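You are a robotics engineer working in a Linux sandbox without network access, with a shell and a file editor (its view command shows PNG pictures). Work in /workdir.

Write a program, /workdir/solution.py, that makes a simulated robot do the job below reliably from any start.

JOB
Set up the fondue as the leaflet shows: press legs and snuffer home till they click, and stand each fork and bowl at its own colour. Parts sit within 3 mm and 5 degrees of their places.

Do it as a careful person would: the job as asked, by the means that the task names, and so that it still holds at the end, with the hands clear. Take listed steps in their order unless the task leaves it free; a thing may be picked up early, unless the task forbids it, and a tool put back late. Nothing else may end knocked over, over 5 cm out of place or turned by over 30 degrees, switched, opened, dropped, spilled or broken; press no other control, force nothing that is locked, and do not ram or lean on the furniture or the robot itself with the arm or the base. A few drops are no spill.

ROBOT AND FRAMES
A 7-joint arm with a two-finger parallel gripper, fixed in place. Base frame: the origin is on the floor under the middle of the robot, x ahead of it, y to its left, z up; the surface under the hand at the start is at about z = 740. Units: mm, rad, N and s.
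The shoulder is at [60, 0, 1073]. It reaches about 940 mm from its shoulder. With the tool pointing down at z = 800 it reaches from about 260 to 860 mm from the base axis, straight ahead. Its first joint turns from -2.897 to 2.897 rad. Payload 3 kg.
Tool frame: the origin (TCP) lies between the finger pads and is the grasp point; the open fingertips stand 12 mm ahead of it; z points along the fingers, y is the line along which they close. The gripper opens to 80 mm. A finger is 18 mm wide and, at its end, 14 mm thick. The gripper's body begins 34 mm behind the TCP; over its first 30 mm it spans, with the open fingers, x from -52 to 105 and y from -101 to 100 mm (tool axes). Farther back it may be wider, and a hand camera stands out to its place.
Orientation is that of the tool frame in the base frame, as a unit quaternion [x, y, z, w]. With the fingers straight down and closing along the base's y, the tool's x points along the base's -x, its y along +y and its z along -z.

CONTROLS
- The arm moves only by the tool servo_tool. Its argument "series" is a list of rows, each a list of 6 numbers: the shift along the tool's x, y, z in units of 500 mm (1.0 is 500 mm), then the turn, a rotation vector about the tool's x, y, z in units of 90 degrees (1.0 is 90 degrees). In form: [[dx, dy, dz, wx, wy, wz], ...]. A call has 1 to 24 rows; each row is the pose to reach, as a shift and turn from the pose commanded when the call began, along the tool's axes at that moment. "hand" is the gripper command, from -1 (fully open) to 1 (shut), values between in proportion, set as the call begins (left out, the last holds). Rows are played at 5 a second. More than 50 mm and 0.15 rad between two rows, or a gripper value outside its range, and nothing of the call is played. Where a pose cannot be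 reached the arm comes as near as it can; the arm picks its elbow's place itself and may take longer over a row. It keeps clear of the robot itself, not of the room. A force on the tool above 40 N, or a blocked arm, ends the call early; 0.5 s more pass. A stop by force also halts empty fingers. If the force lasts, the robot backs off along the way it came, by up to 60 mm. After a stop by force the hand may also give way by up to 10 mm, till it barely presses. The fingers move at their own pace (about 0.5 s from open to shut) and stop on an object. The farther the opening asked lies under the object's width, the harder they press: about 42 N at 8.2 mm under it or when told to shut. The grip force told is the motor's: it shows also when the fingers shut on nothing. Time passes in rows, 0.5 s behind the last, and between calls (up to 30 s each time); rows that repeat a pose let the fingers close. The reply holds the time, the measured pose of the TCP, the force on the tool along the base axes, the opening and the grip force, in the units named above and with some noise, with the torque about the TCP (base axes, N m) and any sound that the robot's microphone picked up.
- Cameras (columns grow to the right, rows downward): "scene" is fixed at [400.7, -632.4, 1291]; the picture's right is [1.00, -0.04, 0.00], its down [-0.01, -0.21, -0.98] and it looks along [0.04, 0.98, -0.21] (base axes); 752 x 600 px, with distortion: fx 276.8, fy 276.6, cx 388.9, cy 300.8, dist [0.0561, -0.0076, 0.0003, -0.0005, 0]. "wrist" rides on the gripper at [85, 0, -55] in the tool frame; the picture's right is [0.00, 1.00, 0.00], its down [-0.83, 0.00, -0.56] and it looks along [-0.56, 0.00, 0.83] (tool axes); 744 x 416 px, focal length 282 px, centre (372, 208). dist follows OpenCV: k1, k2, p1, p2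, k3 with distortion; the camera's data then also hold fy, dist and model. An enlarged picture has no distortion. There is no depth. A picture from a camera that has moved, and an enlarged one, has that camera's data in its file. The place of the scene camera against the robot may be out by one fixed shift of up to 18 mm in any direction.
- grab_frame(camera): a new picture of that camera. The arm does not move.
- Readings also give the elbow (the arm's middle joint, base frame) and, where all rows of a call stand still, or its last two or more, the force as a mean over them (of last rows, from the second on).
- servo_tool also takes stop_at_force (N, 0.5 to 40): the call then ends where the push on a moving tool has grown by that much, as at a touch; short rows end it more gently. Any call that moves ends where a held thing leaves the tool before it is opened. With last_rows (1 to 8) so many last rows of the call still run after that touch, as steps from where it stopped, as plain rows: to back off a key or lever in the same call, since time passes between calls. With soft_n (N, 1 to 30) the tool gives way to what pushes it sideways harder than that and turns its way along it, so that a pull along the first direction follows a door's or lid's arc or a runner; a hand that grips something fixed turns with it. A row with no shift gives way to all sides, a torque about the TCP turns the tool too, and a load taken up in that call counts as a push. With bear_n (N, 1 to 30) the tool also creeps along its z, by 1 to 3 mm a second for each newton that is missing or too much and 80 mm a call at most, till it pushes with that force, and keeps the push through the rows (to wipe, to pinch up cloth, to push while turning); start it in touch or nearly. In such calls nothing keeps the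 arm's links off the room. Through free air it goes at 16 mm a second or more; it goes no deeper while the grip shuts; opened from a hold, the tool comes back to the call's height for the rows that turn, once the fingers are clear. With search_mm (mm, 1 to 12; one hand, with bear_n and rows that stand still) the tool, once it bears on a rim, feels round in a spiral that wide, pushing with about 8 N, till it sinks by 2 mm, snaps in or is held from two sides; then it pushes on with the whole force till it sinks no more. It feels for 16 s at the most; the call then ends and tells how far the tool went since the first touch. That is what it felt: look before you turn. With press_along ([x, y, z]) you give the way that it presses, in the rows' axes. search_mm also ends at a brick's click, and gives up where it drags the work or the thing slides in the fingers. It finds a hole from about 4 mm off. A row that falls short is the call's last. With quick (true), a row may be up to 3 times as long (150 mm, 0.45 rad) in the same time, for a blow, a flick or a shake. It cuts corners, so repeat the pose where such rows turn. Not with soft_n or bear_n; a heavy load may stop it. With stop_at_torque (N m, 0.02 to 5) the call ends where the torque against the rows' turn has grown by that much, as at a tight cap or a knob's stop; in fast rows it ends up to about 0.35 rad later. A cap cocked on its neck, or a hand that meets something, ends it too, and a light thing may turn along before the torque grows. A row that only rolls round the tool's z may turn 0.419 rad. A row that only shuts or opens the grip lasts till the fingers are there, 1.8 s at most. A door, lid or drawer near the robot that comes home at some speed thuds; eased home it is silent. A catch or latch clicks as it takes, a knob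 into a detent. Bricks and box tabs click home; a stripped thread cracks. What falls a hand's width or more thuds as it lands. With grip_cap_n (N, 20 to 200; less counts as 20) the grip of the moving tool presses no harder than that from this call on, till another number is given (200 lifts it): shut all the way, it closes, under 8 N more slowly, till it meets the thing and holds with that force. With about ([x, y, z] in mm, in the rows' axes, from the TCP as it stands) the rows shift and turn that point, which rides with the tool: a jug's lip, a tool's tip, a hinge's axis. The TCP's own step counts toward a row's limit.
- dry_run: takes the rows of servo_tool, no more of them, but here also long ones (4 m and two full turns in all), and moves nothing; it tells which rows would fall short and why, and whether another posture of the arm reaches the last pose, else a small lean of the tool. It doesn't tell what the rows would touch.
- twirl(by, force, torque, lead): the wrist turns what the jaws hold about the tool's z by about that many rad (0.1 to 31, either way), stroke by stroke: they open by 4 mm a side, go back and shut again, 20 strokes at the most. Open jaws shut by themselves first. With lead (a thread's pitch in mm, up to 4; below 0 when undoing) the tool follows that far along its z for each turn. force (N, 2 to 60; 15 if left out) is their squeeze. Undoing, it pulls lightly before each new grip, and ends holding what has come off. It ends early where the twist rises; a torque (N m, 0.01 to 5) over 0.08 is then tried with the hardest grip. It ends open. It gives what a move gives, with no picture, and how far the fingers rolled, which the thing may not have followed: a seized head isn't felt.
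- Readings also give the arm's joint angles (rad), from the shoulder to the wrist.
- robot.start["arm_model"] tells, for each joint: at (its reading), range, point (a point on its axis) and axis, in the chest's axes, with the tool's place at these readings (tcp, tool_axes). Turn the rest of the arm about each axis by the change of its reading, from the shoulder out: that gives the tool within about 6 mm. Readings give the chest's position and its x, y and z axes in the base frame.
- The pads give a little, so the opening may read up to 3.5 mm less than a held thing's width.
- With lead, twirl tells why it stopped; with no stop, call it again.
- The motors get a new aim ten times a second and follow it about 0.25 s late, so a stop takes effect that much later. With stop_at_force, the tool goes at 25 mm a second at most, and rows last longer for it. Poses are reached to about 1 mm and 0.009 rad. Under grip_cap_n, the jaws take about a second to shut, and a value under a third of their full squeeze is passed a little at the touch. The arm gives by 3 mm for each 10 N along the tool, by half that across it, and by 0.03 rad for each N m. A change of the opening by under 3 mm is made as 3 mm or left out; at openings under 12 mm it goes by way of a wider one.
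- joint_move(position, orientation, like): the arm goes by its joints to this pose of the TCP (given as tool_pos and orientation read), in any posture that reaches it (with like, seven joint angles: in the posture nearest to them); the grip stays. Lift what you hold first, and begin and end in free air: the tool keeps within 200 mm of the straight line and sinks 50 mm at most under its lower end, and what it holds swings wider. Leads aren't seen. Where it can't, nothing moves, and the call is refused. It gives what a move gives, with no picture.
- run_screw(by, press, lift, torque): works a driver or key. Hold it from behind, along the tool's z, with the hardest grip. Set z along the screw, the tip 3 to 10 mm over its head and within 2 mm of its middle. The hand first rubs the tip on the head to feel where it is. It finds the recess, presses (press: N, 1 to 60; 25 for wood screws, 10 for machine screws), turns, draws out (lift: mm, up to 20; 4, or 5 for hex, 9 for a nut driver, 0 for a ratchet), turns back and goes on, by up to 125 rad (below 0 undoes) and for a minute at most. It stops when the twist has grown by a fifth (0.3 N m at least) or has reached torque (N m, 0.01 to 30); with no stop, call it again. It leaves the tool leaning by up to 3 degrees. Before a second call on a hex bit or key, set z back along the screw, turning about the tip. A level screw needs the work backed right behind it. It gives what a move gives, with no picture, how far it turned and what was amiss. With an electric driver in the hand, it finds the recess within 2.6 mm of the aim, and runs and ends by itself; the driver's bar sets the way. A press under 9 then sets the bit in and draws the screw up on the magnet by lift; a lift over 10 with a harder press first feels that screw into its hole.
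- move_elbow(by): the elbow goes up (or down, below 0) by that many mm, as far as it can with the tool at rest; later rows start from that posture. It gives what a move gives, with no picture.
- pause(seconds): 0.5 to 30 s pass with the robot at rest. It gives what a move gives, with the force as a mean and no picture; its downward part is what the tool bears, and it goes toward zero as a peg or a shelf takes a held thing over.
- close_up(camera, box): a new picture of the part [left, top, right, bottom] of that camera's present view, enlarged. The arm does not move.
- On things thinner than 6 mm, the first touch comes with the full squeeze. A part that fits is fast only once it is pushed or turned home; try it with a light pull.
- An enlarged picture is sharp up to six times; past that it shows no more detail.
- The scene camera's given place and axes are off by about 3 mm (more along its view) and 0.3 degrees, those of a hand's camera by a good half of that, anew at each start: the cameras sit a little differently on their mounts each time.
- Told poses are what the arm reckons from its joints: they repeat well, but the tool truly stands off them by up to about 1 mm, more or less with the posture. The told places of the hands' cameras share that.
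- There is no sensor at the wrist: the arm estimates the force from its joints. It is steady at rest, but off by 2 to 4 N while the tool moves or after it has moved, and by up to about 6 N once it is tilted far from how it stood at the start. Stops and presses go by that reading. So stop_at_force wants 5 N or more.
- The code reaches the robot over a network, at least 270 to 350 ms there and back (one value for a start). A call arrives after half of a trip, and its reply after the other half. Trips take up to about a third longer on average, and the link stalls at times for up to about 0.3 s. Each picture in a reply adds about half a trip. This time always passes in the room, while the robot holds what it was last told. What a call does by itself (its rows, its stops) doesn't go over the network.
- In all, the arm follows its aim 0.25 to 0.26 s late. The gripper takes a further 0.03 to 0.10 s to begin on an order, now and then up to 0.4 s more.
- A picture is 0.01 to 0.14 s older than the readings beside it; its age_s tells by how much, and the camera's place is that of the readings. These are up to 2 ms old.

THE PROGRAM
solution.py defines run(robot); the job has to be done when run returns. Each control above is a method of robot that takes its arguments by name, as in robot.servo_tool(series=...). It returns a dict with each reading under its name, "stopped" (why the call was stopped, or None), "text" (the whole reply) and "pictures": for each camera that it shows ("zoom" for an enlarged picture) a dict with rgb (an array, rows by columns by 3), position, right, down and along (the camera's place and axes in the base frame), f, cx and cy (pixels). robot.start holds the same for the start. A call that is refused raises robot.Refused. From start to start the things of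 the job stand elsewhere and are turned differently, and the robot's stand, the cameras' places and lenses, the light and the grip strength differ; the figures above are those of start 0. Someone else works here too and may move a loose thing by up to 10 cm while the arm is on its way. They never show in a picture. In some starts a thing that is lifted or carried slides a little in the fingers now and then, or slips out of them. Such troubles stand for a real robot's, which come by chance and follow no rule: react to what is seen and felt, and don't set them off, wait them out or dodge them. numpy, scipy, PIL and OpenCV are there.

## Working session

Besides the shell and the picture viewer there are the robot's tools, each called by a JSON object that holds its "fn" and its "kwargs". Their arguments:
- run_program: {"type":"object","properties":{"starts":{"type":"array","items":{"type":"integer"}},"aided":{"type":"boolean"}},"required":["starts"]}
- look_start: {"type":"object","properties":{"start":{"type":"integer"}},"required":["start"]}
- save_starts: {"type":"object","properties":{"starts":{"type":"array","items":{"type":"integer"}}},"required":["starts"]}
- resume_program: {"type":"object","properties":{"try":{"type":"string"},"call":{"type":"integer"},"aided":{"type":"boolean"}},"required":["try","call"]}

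Start 0 reads:
t: 0.0
tool_pos: [392.8, 120.0, 1041.7]
orientation: [-0.001, 1.0, 0.0, 0.0]
wrist_force: [0.0, 0.0, 0.0]
moment: [0.0, 0.0, 0.0]
finger_gap: 80.0
grasp_force: 0.1
joint angles: [0.428, -0.579, -0.08, 2.709, -0.052, 1.011, 0.387]
elbow: [-31.9, -49.1, 1381.9]
chest position: [-0.2, -0.0, 1073.1]
chest axes: [[1.0, 0.0, 0.0], [0.0, 1.0, 0.0], [0.0, 0.0, 1.0]]
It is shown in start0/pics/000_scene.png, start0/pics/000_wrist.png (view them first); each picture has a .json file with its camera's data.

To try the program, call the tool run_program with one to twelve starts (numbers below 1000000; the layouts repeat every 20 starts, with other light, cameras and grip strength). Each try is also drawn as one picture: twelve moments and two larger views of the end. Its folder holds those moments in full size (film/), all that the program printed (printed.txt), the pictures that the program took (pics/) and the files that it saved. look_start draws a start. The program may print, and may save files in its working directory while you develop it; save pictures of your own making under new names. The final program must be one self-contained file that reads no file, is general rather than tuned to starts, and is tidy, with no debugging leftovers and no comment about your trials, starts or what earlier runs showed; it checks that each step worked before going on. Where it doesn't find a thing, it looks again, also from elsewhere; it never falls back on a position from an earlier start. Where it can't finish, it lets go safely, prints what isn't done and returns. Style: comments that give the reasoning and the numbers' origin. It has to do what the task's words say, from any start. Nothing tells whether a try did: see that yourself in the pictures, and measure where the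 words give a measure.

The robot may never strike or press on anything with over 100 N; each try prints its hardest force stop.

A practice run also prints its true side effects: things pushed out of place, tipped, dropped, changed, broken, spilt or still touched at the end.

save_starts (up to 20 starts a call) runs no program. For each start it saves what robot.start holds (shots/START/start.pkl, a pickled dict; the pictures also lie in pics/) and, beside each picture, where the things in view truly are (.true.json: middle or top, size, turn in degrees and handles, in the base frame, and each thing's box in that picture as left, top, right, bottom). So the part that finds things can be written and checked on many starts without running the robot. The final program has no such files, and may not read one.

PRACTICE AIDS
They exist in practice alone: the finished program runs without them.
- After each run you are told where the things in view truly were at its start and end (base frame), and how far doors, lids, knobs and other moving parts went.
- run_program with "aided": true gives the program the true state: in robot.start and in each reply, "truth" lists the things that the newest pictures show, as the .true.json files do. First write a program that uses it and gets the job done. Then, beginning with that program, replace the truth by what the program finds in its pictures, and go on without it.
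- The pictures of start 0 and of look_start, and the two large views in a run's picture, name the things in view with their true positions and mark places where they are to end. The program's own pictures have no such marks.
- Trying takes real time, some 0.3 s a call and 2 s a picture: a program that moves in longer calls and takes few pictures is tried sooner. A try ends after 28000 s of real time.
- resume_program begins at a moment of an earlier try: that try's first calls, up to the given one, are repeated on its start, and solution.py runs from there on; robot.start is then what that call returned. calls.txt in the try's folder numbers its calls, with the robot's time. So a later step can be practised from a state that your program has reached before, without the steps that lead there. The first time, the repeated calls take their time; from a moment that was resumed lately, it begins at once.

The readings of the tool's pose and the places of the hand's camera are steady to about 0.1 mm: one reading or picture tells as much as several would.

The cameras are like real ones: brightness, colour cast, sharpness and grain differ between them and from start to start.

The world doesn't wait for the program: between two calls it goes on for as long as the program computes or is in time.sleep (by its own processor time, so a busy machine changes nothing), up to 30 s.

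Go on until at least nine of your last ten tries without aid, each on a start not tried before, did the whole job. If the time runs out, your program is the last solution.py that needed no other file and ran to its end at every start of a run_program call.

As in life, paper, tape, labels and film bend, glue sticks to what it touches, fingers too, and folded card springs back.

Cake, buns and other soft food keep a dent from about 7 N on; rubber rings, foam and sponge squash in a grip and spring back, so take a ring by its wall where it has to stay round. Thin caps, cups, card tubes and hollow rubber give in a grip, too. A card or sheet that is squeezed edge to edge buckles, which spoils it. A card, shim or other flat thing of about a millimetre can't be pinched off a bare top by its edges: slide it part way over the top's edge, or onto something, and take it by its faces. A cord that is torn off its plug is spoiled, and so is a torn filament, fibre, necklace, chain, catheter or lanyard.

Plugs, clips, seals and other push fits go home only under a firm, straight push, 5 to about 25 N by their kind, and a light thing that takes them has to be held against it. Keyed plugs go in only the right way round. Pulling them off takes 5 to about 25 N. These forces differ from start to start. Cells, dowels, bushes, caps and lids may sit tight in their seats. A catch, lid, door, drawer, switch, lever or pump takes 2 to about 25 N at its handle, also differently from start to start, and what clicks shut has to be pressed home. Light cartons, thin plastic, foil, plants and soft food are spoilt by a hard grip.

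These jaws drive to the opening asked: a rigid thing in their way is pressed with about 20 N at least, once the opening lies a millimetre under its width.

```bash
cd /workdir; ls -laR . | head -50; cat start0/pics/*.json; nproc; free -g; python3 -V
```

```text
.:
total 16
drwxr-xr-x  4 agent agent 4096 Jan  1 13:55 .
drwxr-xr-x 22 root  root  4096 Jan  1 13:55 ..
drwxr-xr-x  2 agent agent 4096 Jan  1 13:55 pics
drwxr-xr-x  3 agent agent 4096 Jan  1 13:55 start0

./pics:
total 8
drwxr-xr-x 2 agent agent 4096 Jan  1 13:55 .
drwxr-xr-x 4 agent agent 4096 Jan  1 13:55 ..

./start0:
total 12
drwxr-xr-x 3 agent agent 4096 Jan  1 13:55 .
drwxr-xr-x 4 agent agent 4096 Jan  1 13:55 ..
drwxr-xr-x 2 agent agent 4096 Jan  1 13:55 pics

./start0/pics:
total 1184
drwxr-xr-x 2 agent agent   4096 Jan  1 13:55 .
drwxr-xr-x 3 agent agent   4096 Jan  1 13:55 ..
-rw-r--r-- 1 agent agent    275 Jan  1  1970 000_scene.json
-rw-r--r-- 1 agent agent 708676 Jan  1  1970 000_scene.png
-rw-r--r-- 1 agent agent    193 Jan  1  1970 000_wrist.json
-rw-r--r-- 1 agent agent 482334 Jan  1  1970 000_wrist.png
{"position": [400.7, -632.4, 1291.0], "right": [0.9992, -0.0387, 0.0], "down": [-0.0083, -0.2134, -0.9769], "along": [0.0378, 0.9762, -0.2136], "f": 276.8, "cx": 388.9, "cy": 300.8, "fy": 276.6, "dist": [0.0561, -0.0076, 0.0003, -0.0005, 0], "model": "radial", "age_s": 0.04}{"position": [307.5, 119.0, 1096.2], "right": [-0.0012, 1.0, 0.0002], "down": [0.8268, 0.0008, 0.5625], "along": [0.5625, 0.0008, -0.8268], "f": 281.8, "cx": 372.0, "cy": 208.0, "age_s": 0.046}2
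               total        used        free      shared  buff/cache   available
Mem:               3           0           3           0           0           3
Swap:              0           0           0
Python 3.13.15
```

View /workdir/start0/pics/000_scene.png

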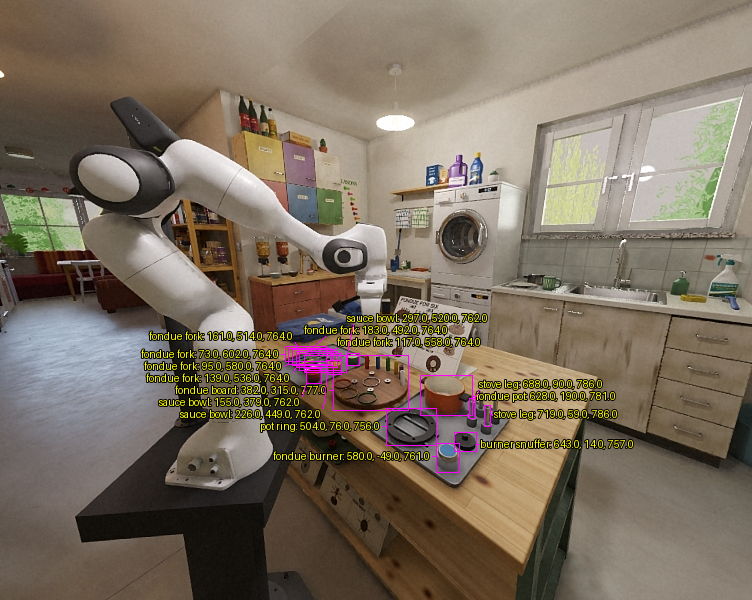

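View /workdir/start0/pics/000_wrist.png

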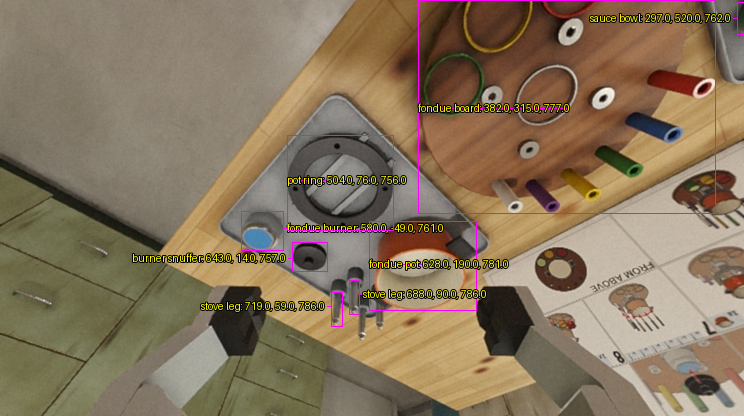

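{"fn": "save_starts", "kwargs": {"starts": [0,1,2,3,4,5,6,7,8,9,10,11,12,13,14,15,16,17,18,19]}}

```text
shots/0: start.pkl, pics/000_scene.true.json, pics/000_wrist.true.json
shots/1: start.pkl, pics/000_scene.true.json, pics/000_wrist.true.json
shots/2: start.pkl, pics/000_scene.true.json, pics/000_wrist.true.json
shots/3: start.pkl, pics/000_scene.true.json, pics/000_wrist.true.json
shots/4: start.pkl, pics/000_scene.true.json, pics/000_wrist.true.json
shots/5: start.pkl, pics/000_scene.true.json, pics/000_wrist.true.json
shots/6: start.pkl, pics/000_scene.true.json, pics/000_wrist.true.json
shots/7: start.pkl, pics/000_scene.true.json, pics/000_wrist.true.json
shots/8: start.pkl, pics/000_scene.true.json, pics/000_wrist.true.json
shots/9: start.pkl, pics/000_scene.true.json, pics/000_wrist.true.json
shots/10: start.pkl, pics/000_scene.true.json, pics/000_wrist.true.json
shots/11: start.pkl, pics/000_scene.true.json, pics/000_wrist.true.json
shots/12: start.pkl, pics/000_scene.true.json, pics/000_wrist.true.json
shots/13: start.pkl, pics/000_scene.true.json, pics/000_wrist.true.json
shots/14: start.pkl, pics/000_scene.true.json, pics/000_wrist.true.json
shots/15: start.pkl, pics/000_scene.true.json, pics/000_wrist.true.json
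shots/16: start.pkl, pics/000_scene.true.json, pics/000_wrist.true.json
shots/17: start.pkl, pics/000_scene.true.json, pics/000_wrist.true.json
shots/18: start.pkl, pics/000_scene.true.json, pics/000_wrist.true.json
shots/19: start.pkl, pics/000_scene.true.json, pics/000_wrist.true.json
```

{"fn": "look_start", "kwargs": {"start": 1}}

```text
t: 0.0
tool_pos: [231.6, 413.0, 1034.9]
orientation: [0.0, 1.0, 0.0, 0.0]
wrist_force: [0.0, 0.0, 0.0]
moment: [0.0, 0.0, 0.0]
finger_gap: 79.9
grasp_force: 0.1
joint angles: [1.127, -0.257, 0.047, 2.452, 0.016, 0.946, 1.166]
elbow: [56.0, 1.1, 1400.0]
chest position: [0.0, -0.0, 1073.1]
chest axes: [[1.0, -0.0002, 0.0], [0.0002, 1.0, 0.0], [0.0, 0.0, 1.0]]
pictures: runs/002_start1/pics/000_scene.png, runs/002_start1/pics/000_wrist.png
```

```bash
cd /workdir; ls -R shots/0; cat shots/0/pics/000_scene.true.json; echo; cat shots/0/pics/000_wrist.true.json; python3 -c "
import pickle
d=pickle.load(open('shots/0/start.pkl','rb'))
for k,v in d.items():
    if k=='pictures':
        for c,p in v.items(): print(c,{a:(b if a!='rgb' else b.shape) for a,b in p.items()})
    else: print(k,':',v)
"; pip list 2>/dev/null
```

```text
shots/0:
pics
start.pkl

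shots/0/pics:
000_scene.json
000_scene.png
000_scene.true.json
000_wrist.json
000_wrist.png
000_wrist.true.json
{"time_s": 0.0, "things": [{"name": "fondue board", "centre": [382.0, 315.0, 777.0], "size": [280.0, 280.0, 75.0], "yaw": -46.0, "tilt": 0, "foot_top_z": [740.0, 815.0], "box": [333, 355, 408, 410]}, {"name": "fondue burner", "centre": [580.0, -49.0, 761.0], "size": [56.0, 56.0, 35.0], "yaw": -45.0, "tilt": 0, "foot_top_z": [744.0, 779.0], "box": [436, 443, 459, 472]}, {"name": "pot ring", "centre": [504.0, 76.0, 756.0], "size": [146.0, 146.0, 9.0], "yaw": -45.0, "tilt": 0, "foot_top_z": [752.0, 761.0], "box": [386, 408, 436, 445]}, {"name": "fondue pot", "centre": [628.0, 190.0, 781.0], "size": [176.0, 130.0, 75.0], "yaw": -45.0, "tilt": 0, "foot_top_z": [744.0, 819.0], "box": [420, 375, 472, 415]}, {"name": "fondue fork", "centre": [73.0, 602.0, 764.0], "size": [12.0, 12.0, 210.0], "yaw": -45.0, "tilt": 90, "foot_top_z": [758.0, 770.0], "box": [285, 346, 326, 361]}, {"name": "fondue fork", "centre": [95.0, 580.0, 764.0], "size": [12.0, 12.0, 210.0], "yaw": -45.0, "tilt": 90, "foot_top_z": [758.0, 770.0], "box": [288, 348, 330, 364]}, {"name": "fondue fork", "centre": [117.0, 558.0, 764.0], "size": [12.0, 12.0, 210.0], "yaw": -45.0, "tilt": 90, "foot_top_z": [758.0, 770.0], "box": [292, 349, 333, 365]}, {"name": "fondue fork", "centre": [139.0, 536.0, 764.0], "size": [12.0, 12.0, 210.0], "yaw": -45.0, "tilt": 90, "foot_top_z": [758.0, 770.0], "box": [296, 351, 337, 367]}, {"name": "fondue fork", "centre": [161.0, 514.0, 764.0], "size": [12.0, 12.0, 210.0], "yaw": -45.0, "tilt": 90, "foot_top_z": [758.0, 770.0], "box": [299, 353, 341, 370]}, {"name": "fondue fork", "centre": [183.0, 492.0, 764.0], "size": [12.0, 12.0, 210.0], "yaw": -45.0, "tilt": 90, "foot_top_z":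 [758.0, 770.0], "box": [304, 355, 346, 372]}, {"name": "sauce bowl", "centre": [155.0, 379.0, 762.0], "size": [56.0, 56.0, 36.0], "yaw": -45.0, "tilt": 0, "foot_top_z": [744.0, 780.0], "box": [306, 368, 321, 383]}, {"name": "sauce bowl", "centre": [226.0, 449.0, 762.0], "size": [56.0, 56.0, 36.0], "yaw": -45.0, "tilt": 0, "foot_top_z": [744.0, 780.0], "box": [327, 360, 341, 374]}, {"name": "sauce bowl", "centre": [297.0, 520.0, 762.0], "size": [56.0, 56.0, 36.0], "yaw": -45.0, "tilt": 0, "foot_top_z": [744.0, 780.0], "box": [347, 353, 359, 365]}, {"name": "burner snuffer", "centre": [643.0, 14.0, 757.0], "size": [56.0, 56.0, 27.0], "yaw": -45.0, "tilt": 0, "foot_top_z": [744.0, 771.0], "box": [454, 432, 476, 451]}, {"name": "stove leg", "centre": [688.0, 90.0, 786.0], "size": [13.0, 13.0, 84.0], "yaw": -45.0, "tilt": 0, "foot_top_z": [744.0, 828.0], "box": [469, 398, 475, 418]}, {"name": "stove leg", "centre": [719.0, 59.0, 786.0], "size": [13.0, 13.0, 84.0], "yaw": -45.0, "tilt": 0, "foot_top_z": [744.0, 828.0], "box": [484, 405, 490, 426]}]}
{"time_s": 0.0, "things": [{"name": "fondue board", "centre": [382.0, 315.0, 777.0], "size": [280.0, 280.0, 75.0], "yaw": -46.0, "tilt": 0, "foot_top_z": [740.0, 815.0], "box": [418, 0, 715, 213]}, {"name": "fondue burner", "centre": [580.0, -49.0, 761.0], "size": [56.0, 56.0, 35.0], "yaw": -45.0, "tilt": 0, "foot_top_z": [744.0, 779.0], "box": [241, 211, 283, 250]}, {"name": "pot ring", "centre": [504.0, 76.0, 756.0], "size": [146.0, 146.0, 9.0], "yaw": -45.0, "tilt": 0, "foot_top_z": [752.0, 761.0], "box": [287, 135, 393, 230]}, {"name": "fondue pot", "centre": [628.0, 190.0, 781.0], "size": [176.0, 130.0, 75.0], "yaw": -45.0, "tilt": 0, "foot_top_z": [744.0, 819.0], "box": [369, 221, 476, 310]}, {"name": "fondue fork", "centre":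 [73.0, 602.0, 764.0], "size": [12.0, 12.0, 210.0], "yaw": -45.0, "tilt": 90, "foot_top_z": [758.0, 770.0]}, {"name": "fondue fork", "centre": [95.0, 580.0, 764.0], "size": [12.0, 12.0, 210.0], "yaw": -45.0, "tilt": 90, "foot_top_z": [758.0, 770.0]}, {"name": "fondue fork", "centre": [117.0, 558.0, 764.0], "size": [12.0, 12.0, 210.0], "yaw": -45.0, "tilt": 90, "foot_top_z": [758.0, 770.0]}, {"name": "fondue fork", "centre": [139.0, 536.0, 764.0], "size": [12.0, 12.0, 210.0], "yaw": -45.0, "tilt": 90, "foot_top_z": [758.0, 770.0]}, {"name": "fondue fork", "centre": [161.0, 514.0, 764.0], "size": [12.0, 12.0, 210.0], "yaw": -45.0, "tilt": 90, "foot_top_z": [758.0, 770.0]}, {"name": "fondue fork", "centre": [183.0, 492.0, 764.0], "size": [12.0, 12.0, 210.0], "yaw": -45.0, "tilt": 90, "foot_top_z": [758.0, 770.0]}, {"name": "sauce bowl", "centre": [155.0, 379.0, 762.0], "size": [56.0, 56.0, 36.0], "yaw": -45.0, "tilt": 0, "foot_top_z": [744.0, 780.0]}, {"name": "sauce bowl", "centre": [226.0, 449.0, 762.0], "size": [56.0, 56.0, 36.0], "yaw": -45.0, "tilt": 0, "foot_top_z": [744.0, 780.0]}, {"name": "sauce bowl", "centre": [297.0, 520.0, 762.0], "size": [56.0, 56.0, 36.0], "yaw": -45.0, "tilt": 0, "foot_top_z": [744.0, 780.0], "box": [737, 2, 744, 34]}, {"name": "burner snuffer", "centre": [643.0, 14.0, 757.0], "size": [56.0, 56.0, 27.0], "yaw": -45.0, "tilt": 0, "foot_top_z": [744.0, 771.0], "box": [292, 242, 327, 271]}, {"name": "stove leg", "centre": [688.0, 90.0, 786.0], "size": [13.0, 13.0, 84.0], "yaw": -45.0, "tilt": 0, "foot_top_z": [744.0, 828.0], "box": [349, 280, 359, 314]}, {"name": "stove leg", "centre": [719.0, 59.0, 786.0], "size": [13.0, 13.0, 84.0], "yaw": -45.0, "tilt": 0, "foot_top_z": [744.0, 828.0], "box": [331, 292, 342, 326]}]}stopped : None
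text : t: 0.0
tool_pos: [392.8, 120.0, 1041.7]
orientation: [-0.001, 1.0, 0.0, 0.0]
wrist_force: [0.0, 0.0, 0.0]
moment: [0.0, 0.0, 0.0]
finger_gap: 80.0
grasp_force: 0.1
joint angles: [0.428, -0.579, -0.08, 2.709, -0.052, 1.011, 0.387]
elbow: [-31.9, -49.1, 1381.9]
chest position: [-0.2, -0.0, 1073.1]
chest axes: [[1.0, 0.0, 0.0], [0.0, 1.0, 0.0], [0.0, 0.0, 1.0]]
t : 0.0
tool_pos : [392.8, 120.0, 1041.7]
orientation : [-0.001, 1.0, 0.0, 0.0]
wrist_force : [0.0, 0.0, 0.0]
moment : [0.0, 0.0, 0.0]
finger_gap : 80.0
grasp_force : 0.1
joint angles : [0.428, -0.579, -0.08, 2.709, -0.052, 1.011, 0.387]
elbow : [-31.9, -49.1, 1381.9]
chest position : [-0.2, -0.0, 1073.1]
chest axes : [[1.0, 0.0, 0.0], [0.0, 1.0, 0.0], [0.0, 0.0, 1.0]]
scene {'position': array([ 400.7, -632.4, 1291. ]), 'right': array([ 0.9992, -0.0387,  0.    ]), 'down': array([-0.0083, -0.2134, -0.9769]), 'along': array([ 0.0378,  0.9762, -0.2136]), 'f': 276.8, 'cx': 388.9, 'cy': 300.8, 'fy': 276.6, 'dist': array([ 0.0561, -0.0076,  0.0003, -0.0005,  0.    ]), 'model': 'radial', 'age_s': 0.04, 'rgb': (600, 752, 3)}
wrist {'position': array([ 307.5,  119. , 1096.2]), 'right': array([-1.2e-03,  1.0e+00,  2.0e-04]), 'down': array([8.268e-01, 8.000e-04, 5.625e-01]), 'along': array([ 5.625e-01,  8.000e-04, -8.268e-01]), 'f': 281.8, 'cx': 372.0, 'cy': 208.0, 'age_s': 0.046, 'rgb': (416, 744, 3)}
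arm_model : {'at': [0.42743, -0.57945, -0.07959, 2.70858, -0.05201, 1.01124, 0.38694], 'range': [[-2.86234, 2.86234], [-1.72788, 1.72788], [-2.86234, 2.86234], [0.10472, 3.03687], [-2.86234, 2.86234], [-0.57596, 3.12414], [-3.64774, 2.07694]], 'point': [[60.0, 0.0, 0.0], [60.0, 0.0, 0.0], [-97.5, -71.7, 264.4], [-32.1, -49.2, 309.5], [311.2, 86.6, 175.5], [311.2, 86.6, 175.5], [392.7, 119.9, 68.6]], 'axis': [[0.0, 0.0, 1.0], [-0.4145, 0.91, 0.0], [-0.4983, -0.227, 0.8368], [-0.3527, 0.9347, 0.0435], [0.7846, 0.3207, -0.5306], [-0.3787, 0.9255, -0.0005], [0.0004, -0.0004, -1.0]], 'slides': [False, False, False, False, False, False, False], 'tcp': [392.8, 119.9, -31.4], 'tool_axes': [[-1.0, -0.0015, -0.0004], [-0.0015, 1.0, -0.0004], [0.0004, -0.0004, -1.0]]}
```

View /workdir/runs/002_start1/pics/000_wrist.png

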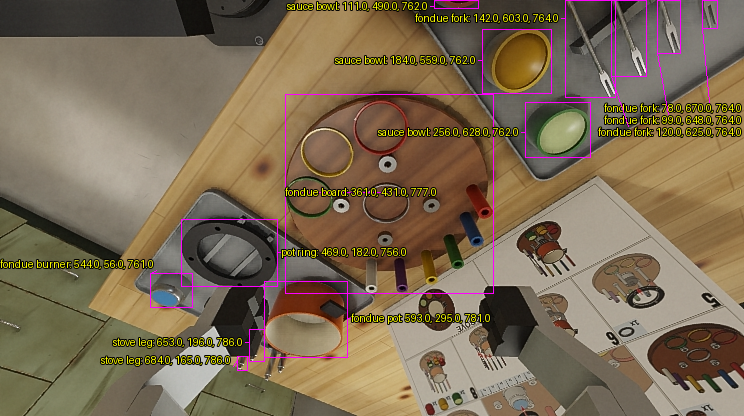

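View /workdir/runs/002_start1/pics/000_scene.png

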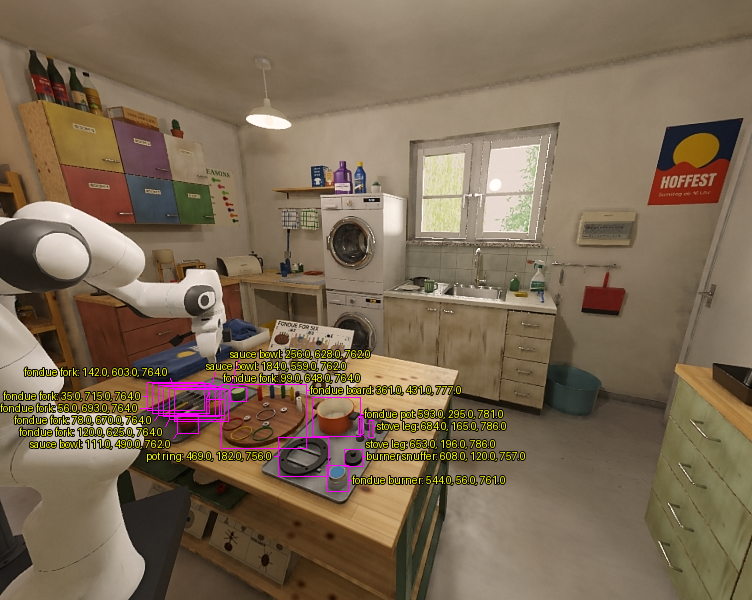

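```bash
cd /workdir; python3 -c "
import json,pickle,numpy as np
for s in range(20):
    d=pickle.load(open(f'shots/{s}/start.pkl','rb'))
    th={}
    for c in ['scene','wrist']:
        for t in json.load(open(f'shots/{s}/pics/000_{c}.true.json'))['things']:
            th[(t['name'],tuple(t['centre']))]=t
    print('==',s,d['tool_pos'],d['orientation'],d['chest position'],d['pictures']['scene']['position'],d['pictures']['wrist']['f'], d['pictures']['wrist']['rgb'].shape)
    b=[t for t in th.values() if t['name']=='fondue board'][0]
    a=np.radians(b['yaw']);R=np.array([[np.cos(a),np.sin(a)],[-np.sin(a),np.cos(a)]])
    print('  board',b['centre'],b['yaw'],b['size'])
    print('  ',' | '.join('%s %s %d'%(t['name'].split()[-1],np.round(R@(np.array(t['centre'][:2])-b['centre'][:2])).astype(int).tolist(),t['yaw']) for t in th.values() if t is not b))
"
python3 -c "
from PIL import Image
for k in range(2):
    M=Image.new('RGB',(744*2,416*5))
    for i in range(10):
        M.paste(Image.open(f'/workdir/shots/{k*10+i}/pics/000_wrist.png'),((i%2)*744,(i//2)*416))
    M.save(f'/workdir/pics/m{k}.png')
"
```

```text
== 0 [392.8, 120.0, 1041.7] [-0.001, 1.0, 0.0, 0.0] [-0.2, -0.0, 1073.1] [ 400.7 -632.4 1291. ] 281.8 (416, 744, 3)
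  board [382.0, 315.0, 777.0] -46.0 [280.0, 280.0, 75.0]
   burner [399, -110] -45 | ring [257, -78] -45 | pot [261, 90] -45 | fork [-421, -23] -45 | fork [-390, -22] -45 | fork [-359, -22] -45 | fork [-328, -21] -45 | fork [-297, -21] -45 | fork [-266, -20] -45 | bowl [-204, -119] -45 | bowl [-205, -19] -45 | bowl [-207, 81] -45 | snuffer [398, -21] -45 | leg [374, 64] -45 | leg [418, 65] -45
== 1 [231.6, 413.0, 1034.9] [0.0, 1.0, 0.0, 0.0] [0.0, -0.0, 1073.1] [ 406.6 -633.8 1450.4] 281.8 (416, 744, 3)
  board [361.0, 431.0, 777.0] -45.0 [280.0, 280.0, 75.0]
   burner [395, -136] -45 | ring [252, -100] -45 | pot [260, 68] -45 | fork [-431, -30] -46 | fork [-401, -30] -46 | fork [-369, -31] -46 | fork [-339, -32] -46 | fork [-308, -33] -46 | fork [-276, -33] -46 | bowl [-218, -135] -46 | bowl [-216, -35] -46 | bowl [-214, 65] -46 | snuffer [395, -45] -45 | leg [373, 40] -45 | leg [416, 40] -45
== 2 [338.2, 360.8, 1056.9] [0.0, 1.0, 0.0, 0.0] [0.1, -0.1, 1073.0] [ 401.6 -487.5 1442.1] 281.8 (416, 744, 3)
  board [426.0, 429.0, 777.0] -45.0 [280.0, 280.0, 75.0]
   burner [394, -138] -45 | ring [253, -102] -45 | pot [261, 66] -45 | fork [-433, -13] -45 | fork [-402, -13] -45 | fork [-371, -13] -45 | fork [-339, -12] -45 | fork [-308, -12] -45 | fork [-276, -12] -45 | bowl [-216, -112] -45 | bowl [-216, -12] -45 | bowl [-217, 88] -45 | snuffer [395, -47] -45 | leg [374, 37] -45 | leg [418, 37] -45
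== 3 [226.4, 342.6, 1033.2] [-0.001, 1.0, 0.001, 0.0] [0.1, -0.0, 1073.0] [ 401.3 -636.3 1283.4] 281.8 (416, 744, 3)
  board [467.0, 325.0, 777.0] -45.0 [280.0, 280.0, 75.0]
   burner [395, -134] -45 | ring [252, -100] -45 | pot [260, 69] -45 | fork [-427, -30] -43 | fork [-397, -29] -43 | fork [-365, -28] -43 | fork [-334, -28] -43 | fork [-303, -26] -43 | fork [-272, -26] -43 | bowl [-209, -124] -43 | bowl [-211, -23] -43 | bowl [-214, 76] -43 | snuffer [395, -45] -45 | leg [373, 40] -45 | leg [416, 40] -45
== 4 [481.4, 262.7, 1030.9] [0.001, 1.0, 0.0, 0.0] [0.0, 0.1, 1073.1] [ 404.1 -485.1 1445.6] 281.8 (416, 744, 3)
  board [431.0, 502.0, 777.0] -45.0 [280.0, 280.0, 75.0]
   burner [395, -135] -45 | ring [254, -100] -45 | pot [260, 68] -45 | fork [-431, -35] -44 | fork [-401, -35] -44 | fork [-370, -35] -44 | fork [-339, -33] -44 | fork [-308, -33] -44 | fork [-276, -33] -44 | bowl [-214, -132] -44 | bowl [-216, -32] -44 | bowl [-218, 68] -44 | snuffer [395, -45] -45 | leg [373, 40] -45 | leg [418, 40] -45
== 5 [10.1, 449.3, 1014.8] [0.0, 1.0, 0.0, 0.0] [0.1, 0.0, 1073.1] [ 399.8 -636.7 1442.8] 281.8 (416, 744, 3)
  board [361.0, 502.0, 777.0] -45.0 [280.0, 280.0, 75.0]
   burner [395, -136] -45 | ring [253, -100] -45 | pot [260, 68] -45 | fork [-438, -22] -43 | fork [-407, -21] -43 | fork [-376, -20] -43 | fork [-345, -18] -43 | fork [-315, -18] -43 | fork [-284, -16] -43 | bowl [-218, -114] -43 | bowl [-222, -14] -43 | bowl [-226, 86] -43 | snuffer [395, -45] -45 | leg [373, 40] -45 | leg [417, 40] -45
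== 6 [398.2, 387.5, 1059.8] [0.0, 1.0, 0.0, 0.0] [0.1, 0.1, 1073.0] [ 400.  -636.2 1443.3] 281.8 (416, 744, 3)
  board [467.0, 467.0, 777.0] -45.0 [280.0, 280.0, 75.0]
   burner [395, -135] -45 | ring [253, -100] -45 | pot [260, 68] -45 | fork [-436, -24] -45 | fork [-404, -24] -45 | fork [-373, -24] -45 | fork [-342, -24] -45 | fork [-311, -24] -45 | fork [-281, -23] -45 | bowl [-219, -123] -45 | bowl [-220, -23] -45 | bowl [-219, 76] -45 | snuffer [395, -45] -45 | leg [373, 40] -45 | leg [417, 40] -45
== 7 [427.8, 139.9, 984.6] [0.0, 1.0, 0.0, 0.0] [0.0, 0.2, 1073.1] [ 395.2  497.1 1437.8] 281.8 (416, 744, 3)
  board [361.0, 502.0, 777.0] -45.0 [280.0, 280.0, 75.0]
   burner [395, -135] -45 | ring [253, -100] -45 | pot [260, 68] -45 | fork [-435, -35] -43 | fork [-404, -34] -43 | fork [-373, -33] -43 | fork [-342, -31] -43 | fork [-312, -30] -43 | fork [-281, -29] -43 | bowl [-216, -127] -43 | bowl [-219, -27] -43 | bowl [-223, 73] -43 | snuffer [395, -45] -45 | leg [373, 40] -45 | leg [417, 40] -45
== 8 [111.6, 538.1, 1049.3] [0.0, 1.0, 0.001, 0.0] [0.0, 0.1, 1073.1] [ 400.8 -634.8 1285.3] 281.8 (416, 744, 3)
  board [502.0, 361.0, 777.0] -45.0 [280.0, 280.0, 75.0]
   burner [395, -135] -45 | ring [253, -100] -45 | pot [260, 68] -45 | fork [-425, -19] -44 | fork [-393, -18] -44 | fork [-363, -18] -44 | fork [-332, -18] -44 | fork [-301, -16] -44 | fork [-269, -16] -44 | bowl [-207, -115] -44 | bowl [-209, -15] -44 | bowl [-211, 85] -44 | snuffer [396, -45] -45 | leg [373, 40] -45 | leg [417, 40] -45
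== 9 [374.7, 264.7, 1058.2] [0.0, 1.0, 0.0, 0.0] [0.1, 0.1, 1072.9] [ 408.4 -490.2 1442.3] 281.8 (416, 744, 3)
  board [510.0, 50.0, 777.0] -90.0 [280.0, 280.0, 75.0]
   burner [395, -135] -90 | ring [253, -100] -90 | pot [260, 68] -90 | fork [-428, -35] -91 | fork [-397, -35] -91 | fork [-366, -36] -91 | fork [-335, -37] -91 | fork [-304, -37] -91 | fork [-273, -38] -91 | bowl [-214, -140] -91 | bowl [-212, -40] -91 | bowl [-210, 60] -91 | snuffer [395, -45] -90 | leg [373, 40] -90 | leg [417, 40] -90
== 10 [317.4, 346.9, 987.4] [0.0, 1.0, 0.0, 0.0] [-0.1, -0.1, 1072.9] [ 398.6 -486.1 1283.5] 281.8 (416, 744, 3)
  board [387.0, 532.0, 777.0] -45.0 [280.0, 280.0, 75.0]
   burner [397, -124] -45 | ring [255, -90] -45 | pot [262, 78] -45 | fork [-427, -30] -43 | fork [-397, -29] -43 | fork [-366, -28] -43 | fork [-334, -26] -43 | fork [-304, -25] -43 | fork [-273, -24] -43 | bowl [-208, -122] -43 | bowl [-211, -22] -43 | bowl [-215, 78] -43 | snuffer [398, -35] -45 | leg [375, 50] -45 | leg [419, 50] -45
== 11 [448.1, 85.3, 994.3] [0.0, 1.0, 0.0, 0.0] [0.1, 0.1, 1073.1] [  57.2  494.4 1439.4] 281.8 (416, 744, 3)
  board [502.0, 361.0, 777.0] -45.0 [280.0, 280.0, 75.0]
   burner [395, -135] -45 | ring [253, -100] -45 | pot [260, 68] -45 | fork [-422, -33] -46 | fork [-392, -34] -46 | fork [-361, -34] -46 | fork [-330, -34] -46 | fork [-298, -34] -46 | fork [-268, -35] -46 | bowl [-207, -135] -46 | bowl [-206, -35] -46 | bowl [-206, 64] -46 | snuffer [396, -45] -45 | leg [373, 40] -45 | leg [417, 40] -45
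== 12 [375.0, 415.2, 1064.5] [0.0, 1.0, 0.0, 0.0] [-0.1, 0.0, 1073.1] [ 398.6 -484.4 1286. ] 281.8 (416, 744, 3)
  board [431.0, 431.0, 777.0] -45.0 [280.0, 280.0, 75.0]
   burner [395, -135] -45 | ring [253, -99] -45 | pot [260, 68] -45 | fork [-426, -18] -45 | fork [-395, -18] -45 | fork [-363, -18] -45 | fork [-332, -18] -45 | fork [-301, -18] -45 | fork [-271, -18] -45 | bowl [-209, -117] -45 | bowl [-210, -18] -45 | bowl [-211, 82] -45 | snuffer [395, -45] -45 | leg [373, 40] -45 | leg [417, 41] -45
== 13 [478.5, 81.2, 995.9] [0.0, 1.0, 0.0, 0.0] [-0.1, 0.0, 1072.8] [ 395.  -638.4 1282. ] 281.8 (416, 744, 3)
  board [453.0, 50.0, 777.0] -91.0 [280.0, 280.0, 75.0]
   burner [397, -121] -90 | ring [255, -89] -90 | pot [259, 80] -90 | fork [-427, -39] -89 | fork [-396, -38] -89 | fork [-365, -37] -89 | fork [-334, -36] -89 | fork [-303, -35] -89 | fork [-272, -35] -89 | bowl [-209, -133] -89 | bowl [-211, -33] -89 | bowl [-214, 67] -89 | snuffer [396, -31] -90 | leg [372, 54] -90 | leg [416, 54] -90
== 14 [428.5, -227.5, 1005.9] [0.0, 1.0, 0.0, 0.0] [-0.0, -0.0, 1073.0] [ 226.9  638.8 1282.6] 281.8 (416, 744, 3)
  board [501.0, 50.0, 777.0] -89.0 [280.0, 280.0, 75.0]
   burner [393, -133] -90 | ring [251, -95] -90 | pot [261, 72] -90 | fork [-438, -14] -88 | fork [-407, -14] -88 | fork [-376, -13] -88 | fork [-345, -13] -88 | fork [-314, -13] -88 | fork [-283, -12] -88 | bowl [-221, -111] -88 | bowl [-222, -11] -88 | bowl [-223, 89] -88 | snuffer [394, -43] -90 | leg [374, 42] -90 | leg [418, 42] -90
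== 15 [316.1, 441.7, 1074.4] [0.0, 1.0, 0.0, 0.001] [0.2, -0.1, 1072.9] [ 395.4 -634.4 1447.2] 281.8 (416, 744, 3)
  board [425.0, 355.0, 777.0] -44.0 [280.0, 280.0, 75.0]
   burner [393, -133] -45 | ring [252, -96] -45 | pot [262, 72] -45 | fork [-436, -24] -40 | fork [-406, -22] -40 | fork [-374, -20] -40 | fork [-343, -17] -40 | fork [-313, -16] -40 | fork [-282, -13] -40 | bowl [-214, -109] -40 | bowl [-221, -9] -40 | bowl [-228, 90] -40 | snuffer [395, -44] -45 | leg [374, 42] -45 | leg [419, 41] -45
== 16 [123.7, 492.6, 1068.1] [0.001, 1.0, 0.0, -0.001] [-0.1, -0.0, 1073.0] [ 396.7  499.2 1437.2] 281.8 (416, 744, 3)
  board [431.0, 502.0, 777.0] -45.0 [280.0, 280.0, 75.0]
   burner [395, -135] -45 | ring [254, -100] -45 | pot [260, 68] -45 | fork [-436, -26] -43 | fork [-406, -25] -43 | fork [-375, -24] -43 | fork [-344, -23] -43 | fork [-313, -22] -43 | fork [-281, -21] -43 | bowl [-218, -119] -43 | bowl [-221, -19] -43 | bowl [-224, 81] -43 | snuffer [395, -45] -45 | leg [373, 40] -45 | leg [418, 40] -45
== 17 [67.9, 406.5, 1088.2] [0.0, 1.0, -0.001, 0.0] [0.0, -0.1, 1072.8] [ 402.9 -634.1 1287. ] 281.8 (416, 744, 3)
  board [434.0, 359.0, 777.0] -45.0 [280.0, 280.0, 75.0]
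   burner [392, -136] -45 | ring [250, -100] -45 | pot [257, 67] -45 | fork [-426, -21] -45 | fork [-395, -21] -45 | fork [-364, -21] -45 | fork [-333, -21] -45 | fork [-302, -21] -45 | fork [-271, -21] -45 | bowl [-210, -121] -45 | bowl [-210, -21] -45 | bowl [-210, 80] -45 | snuffer [392, -46] -45 | leg [370, 39] -45 | leg [414, 39] -45
== 18 [347.5, 438.8, 1034.5] [0.0, 1.0, 0.0, 0.0] [0.1, 0.0, 1073.1] [ 395.6 -483.3 1289.7] 281.8 (416, 744, 3)
  board [396.0, 396.0, 777.0] -45.0 [280.0, 280.0, 75.0]
   burner [395, -135] -45 | ring [253, -100] -45 | pot [260, 68] -45 | fork [-432, -12] -45 | fork [-402, -13] -45 | fork [-371, -13] -45 | fork [-339, -13] -45 | fork [-308, -13] -45 | fork [-276, -13] -45 | bowl [-217, -114] -45 | bowl [-216, -14] -45 | bowl [-215, 86] -45 | snuffer [395, -45] -45 | leg [373, 40] -45 | leg [417, 40] -45
== 19 [458.5, -158.6, 1044.5] [0.001, 1.0, 0.0, 0.0] [0.1, 0.1, 1073.0] [  58.5 -493.3 1440.5] 281.8 (416, 744, 3)
  board [566.0, 99.0, 777.0] -89.0 [280.0, 280.0, 75.0]
   burner [391, -148] -90 | ring [250, -110] -90 | pot [260, 57] -90 | fork [-424, -19] -90 | fork [-393, -19] -90 | fork [-362, -20] -90 | fork [-331, -20] -90 | fork [-300, -21] -90 | fork [-269, -21] -90 | bowl [-210, -122] -90 | bowl [-208, -22] -90 | bowl [-207, 78] -90 | snuffer [393, -58] -90 | leg [373, 28] -90 | leg [417, 27] -90
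```

View /workdir/pics/m0.png

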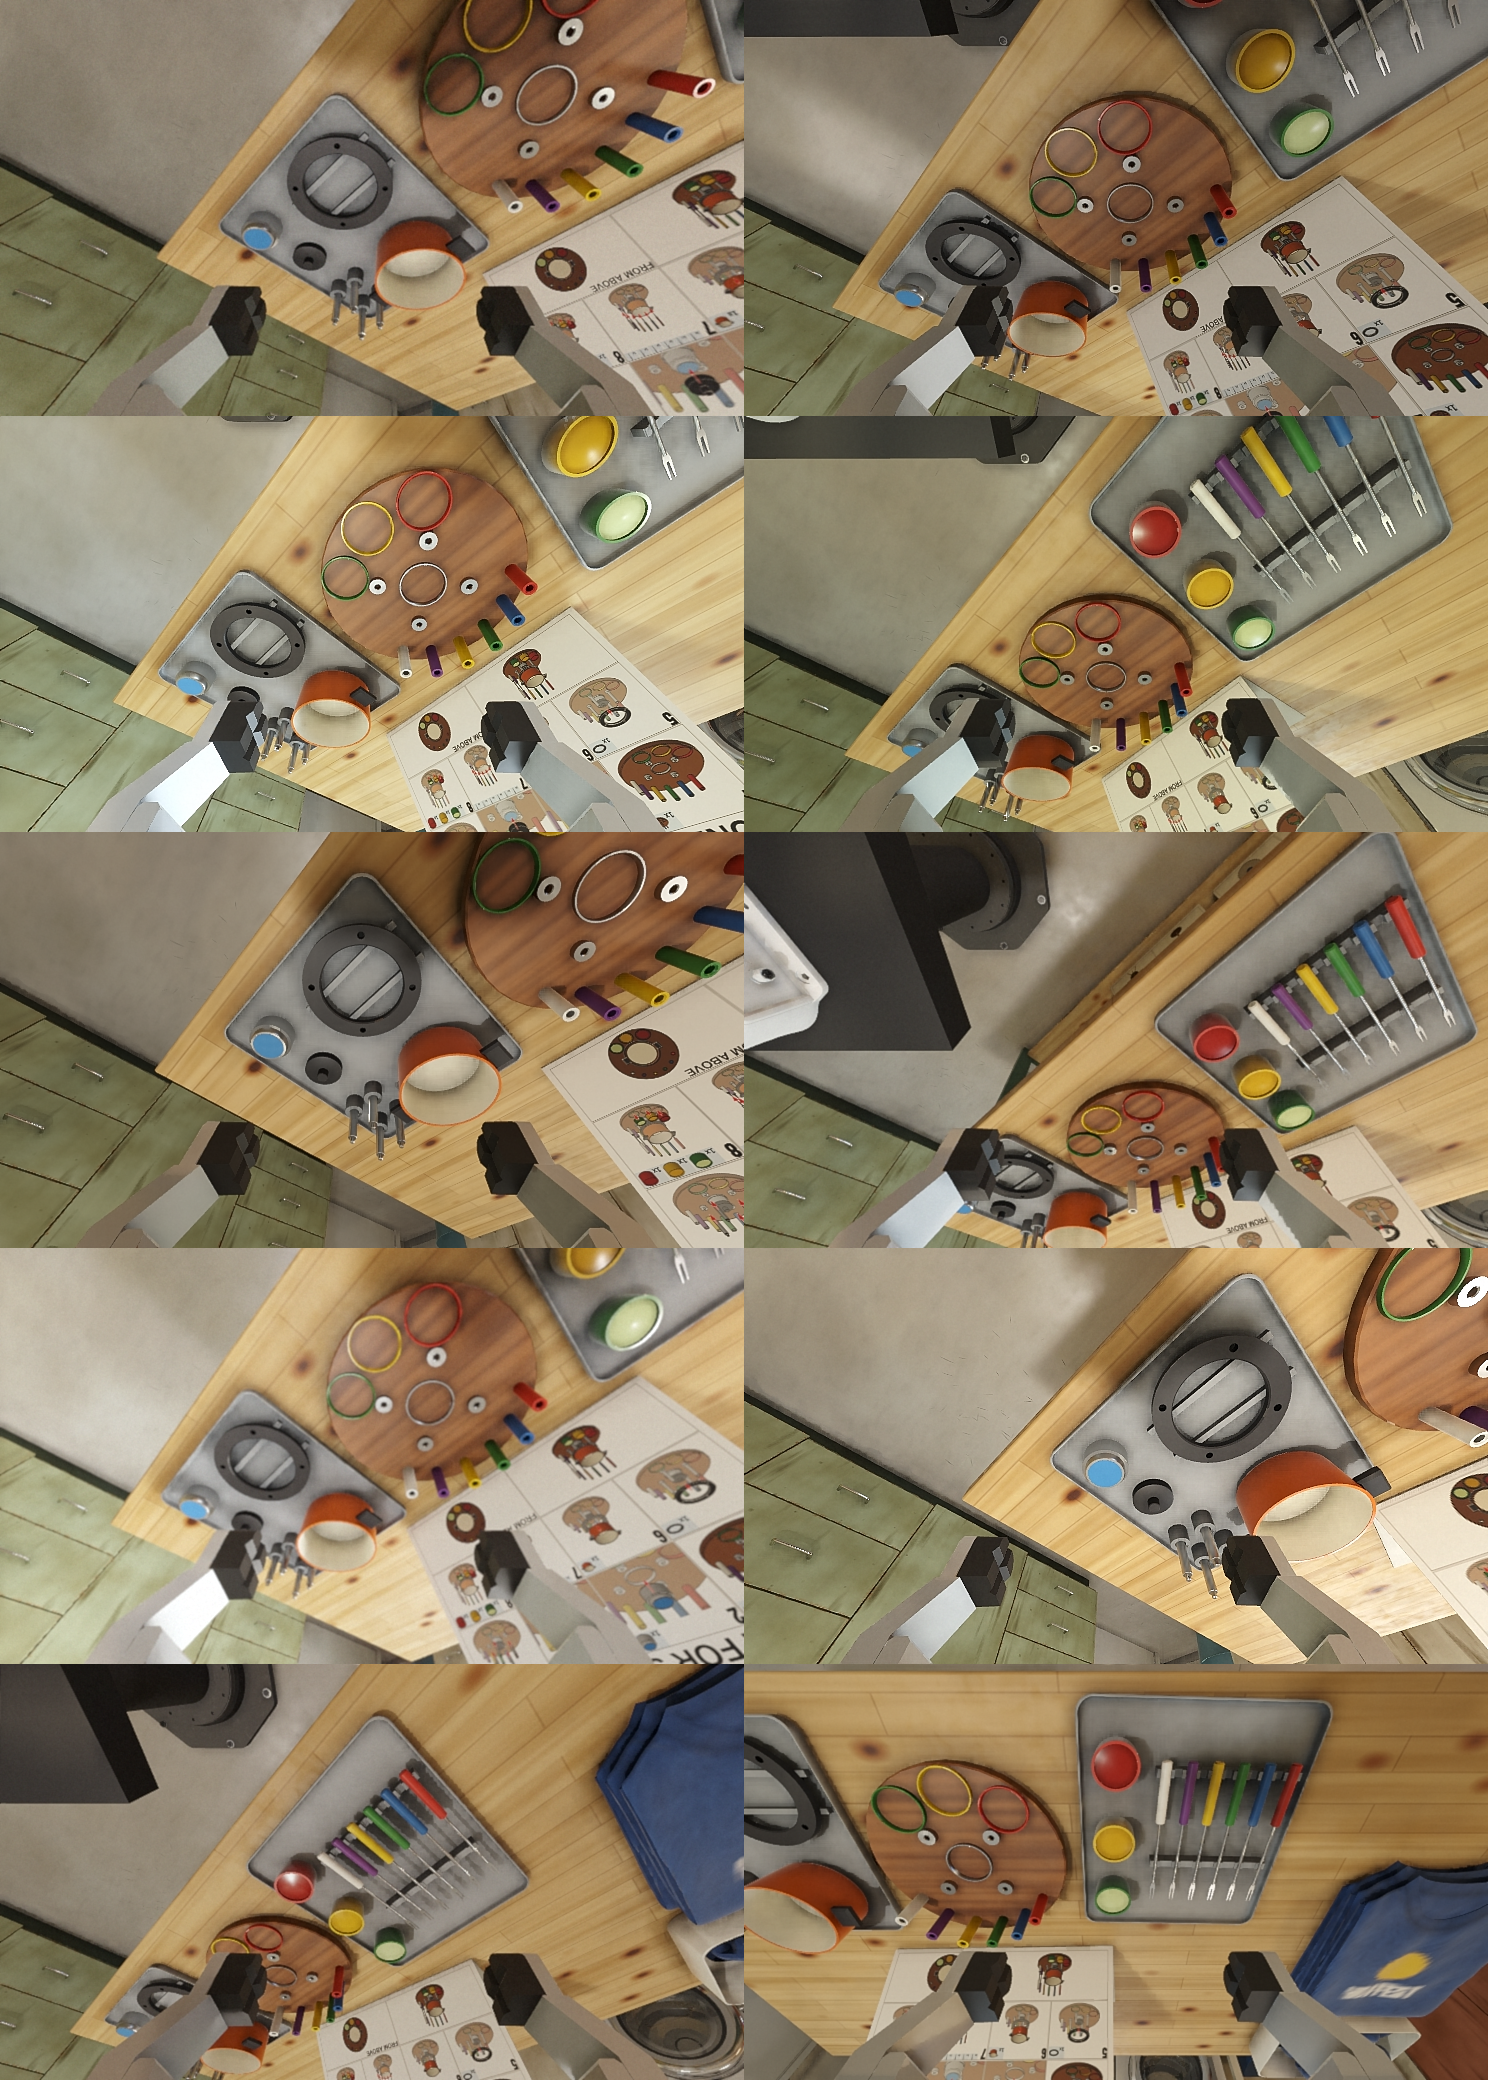

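```bash
mkdir -p /workdir/dev; cd /workdir; cat > dev/base.py <<'EOF'
import numpy as np, cv2, json, pickle
from scipy.spatial.transform import Rotation as Rot

def Rz(a):
    c,s=np.cos(a),np.sin(a); return np.array([[c,-s,0],[s,c,0],[0,0,1.]])
DOWN=np.array([[-1.,0,0],[0,1,0],[0,0,-1]])
CAM_P=np.array([85.,0,-55])
CAM_R=np.array([[0,1,0],[-0.8268,0,-0.5625],[-0.5625,0,0.8268]]).T  # columns right, down, along in tool axes

class Arm:
    def __init__(s,robot):
        s.r=robot; s.take(robot.start); s.p,s.R=s.mp.copy(),s.mR.copy()
    def take(s,d):
        s.last=d; s.mp=np.array(d['tool_pos'],float); s.mR=Rot.from_quat(d['orientation']).as_matrix(); return d
    def sync(s): s.p,s.R=s.mp.copy(),s.mR.copy()
    def rows(s,way,step=45,turn=0.14):
        out=[];p,R=s.p,s.R
        for q,Q in way:
            q=np.array(q,float)
            rv=Rot.from_matrix(R.T@Q).as_rotvec()
            n=int(max(1,np.ceil(np.linalg.norm(q-p)/step),np.ceil(np.linalg.norm(rv)/turn)))
            for i in range(1,n+1):
                out.append((p+(q-p)*i/n,R@Rot.from_rotvec(rv*i/n).as_matrix()))
            p,R=q,Q
        return out
    def rel(s,poses):
        return [list(map(float,np.r_[s.R.T@(q-s.p)/500,Rot.from_matrix(s.R.T@Q).as_rotvec()/(np.pi/2)])) for q,Q in poses]
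    def go(s,p,R=None,step=45,turn=0.14,hold=0,**kw):
        R=s.R if R is None else R
        poses=s.rows([(p,R)],step,turn); poses+= [poses[-1]]*hold
        while poses:
            ch,poses=poses[:24],poses[24:]
            d=s.take(s.r.servo_tool(series=s.rel(ch),**kw))
            s.p,s.R=ch[-1][0].copy(),ch[-1][1].copy()
            if d['stopped']:
                print('stopped',d['stopped']); s.sync(); break
        return d
    def look(s,eye,at,up_hint):
        # tool pose that puts the wrist camera at eye looking at 'at', picture's down along up_hint
        al=np.array(at,float)-eye; al/=np.linalg.norm(al)
        dn=np.array(up_hint,float); dn-=al*(dn@al); dn/=np.linalg.norm(dn)
        rt=np.cross(dn,al)
        R=np.c_[rt,dn,al]@CAM_R.T
        U,_,V=np.linalg.svd(R);R=U@V
        return np.array(eye,float)-R@CAM_P,R
EOF
cat > dev/ex1.py <<'EOF'
def run(robot):
    A=Arm(robot)
    print(robot.start['truth'])
    bx=np.array([510,50,0.]); B=Rz(np.radians(-90))
    W=lambda x,y,z: bx+B@np.array([x,y,z],float)
    yb=B[:,1]
    p,R=A.look(W(0,0,1130),W(0,270,900),yb+np.array([0,0,1.]))
    d=A.go(p,R); print(d['text']); print(d.keys(), d['pictures'].keys())
    d=robot.grab_frame(camera='wrist'); print(d['text'])
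    for box in ([200,30,560,230],[200,150,560,350]):
        d=robot.close_up(camera='wrist',box=box); print(d['text'], d['pictures']['zoom']['rgb'].shape)
EOF
cat dev/base.py dev/ex1.py > solution.py
```

```text
(no output)
```

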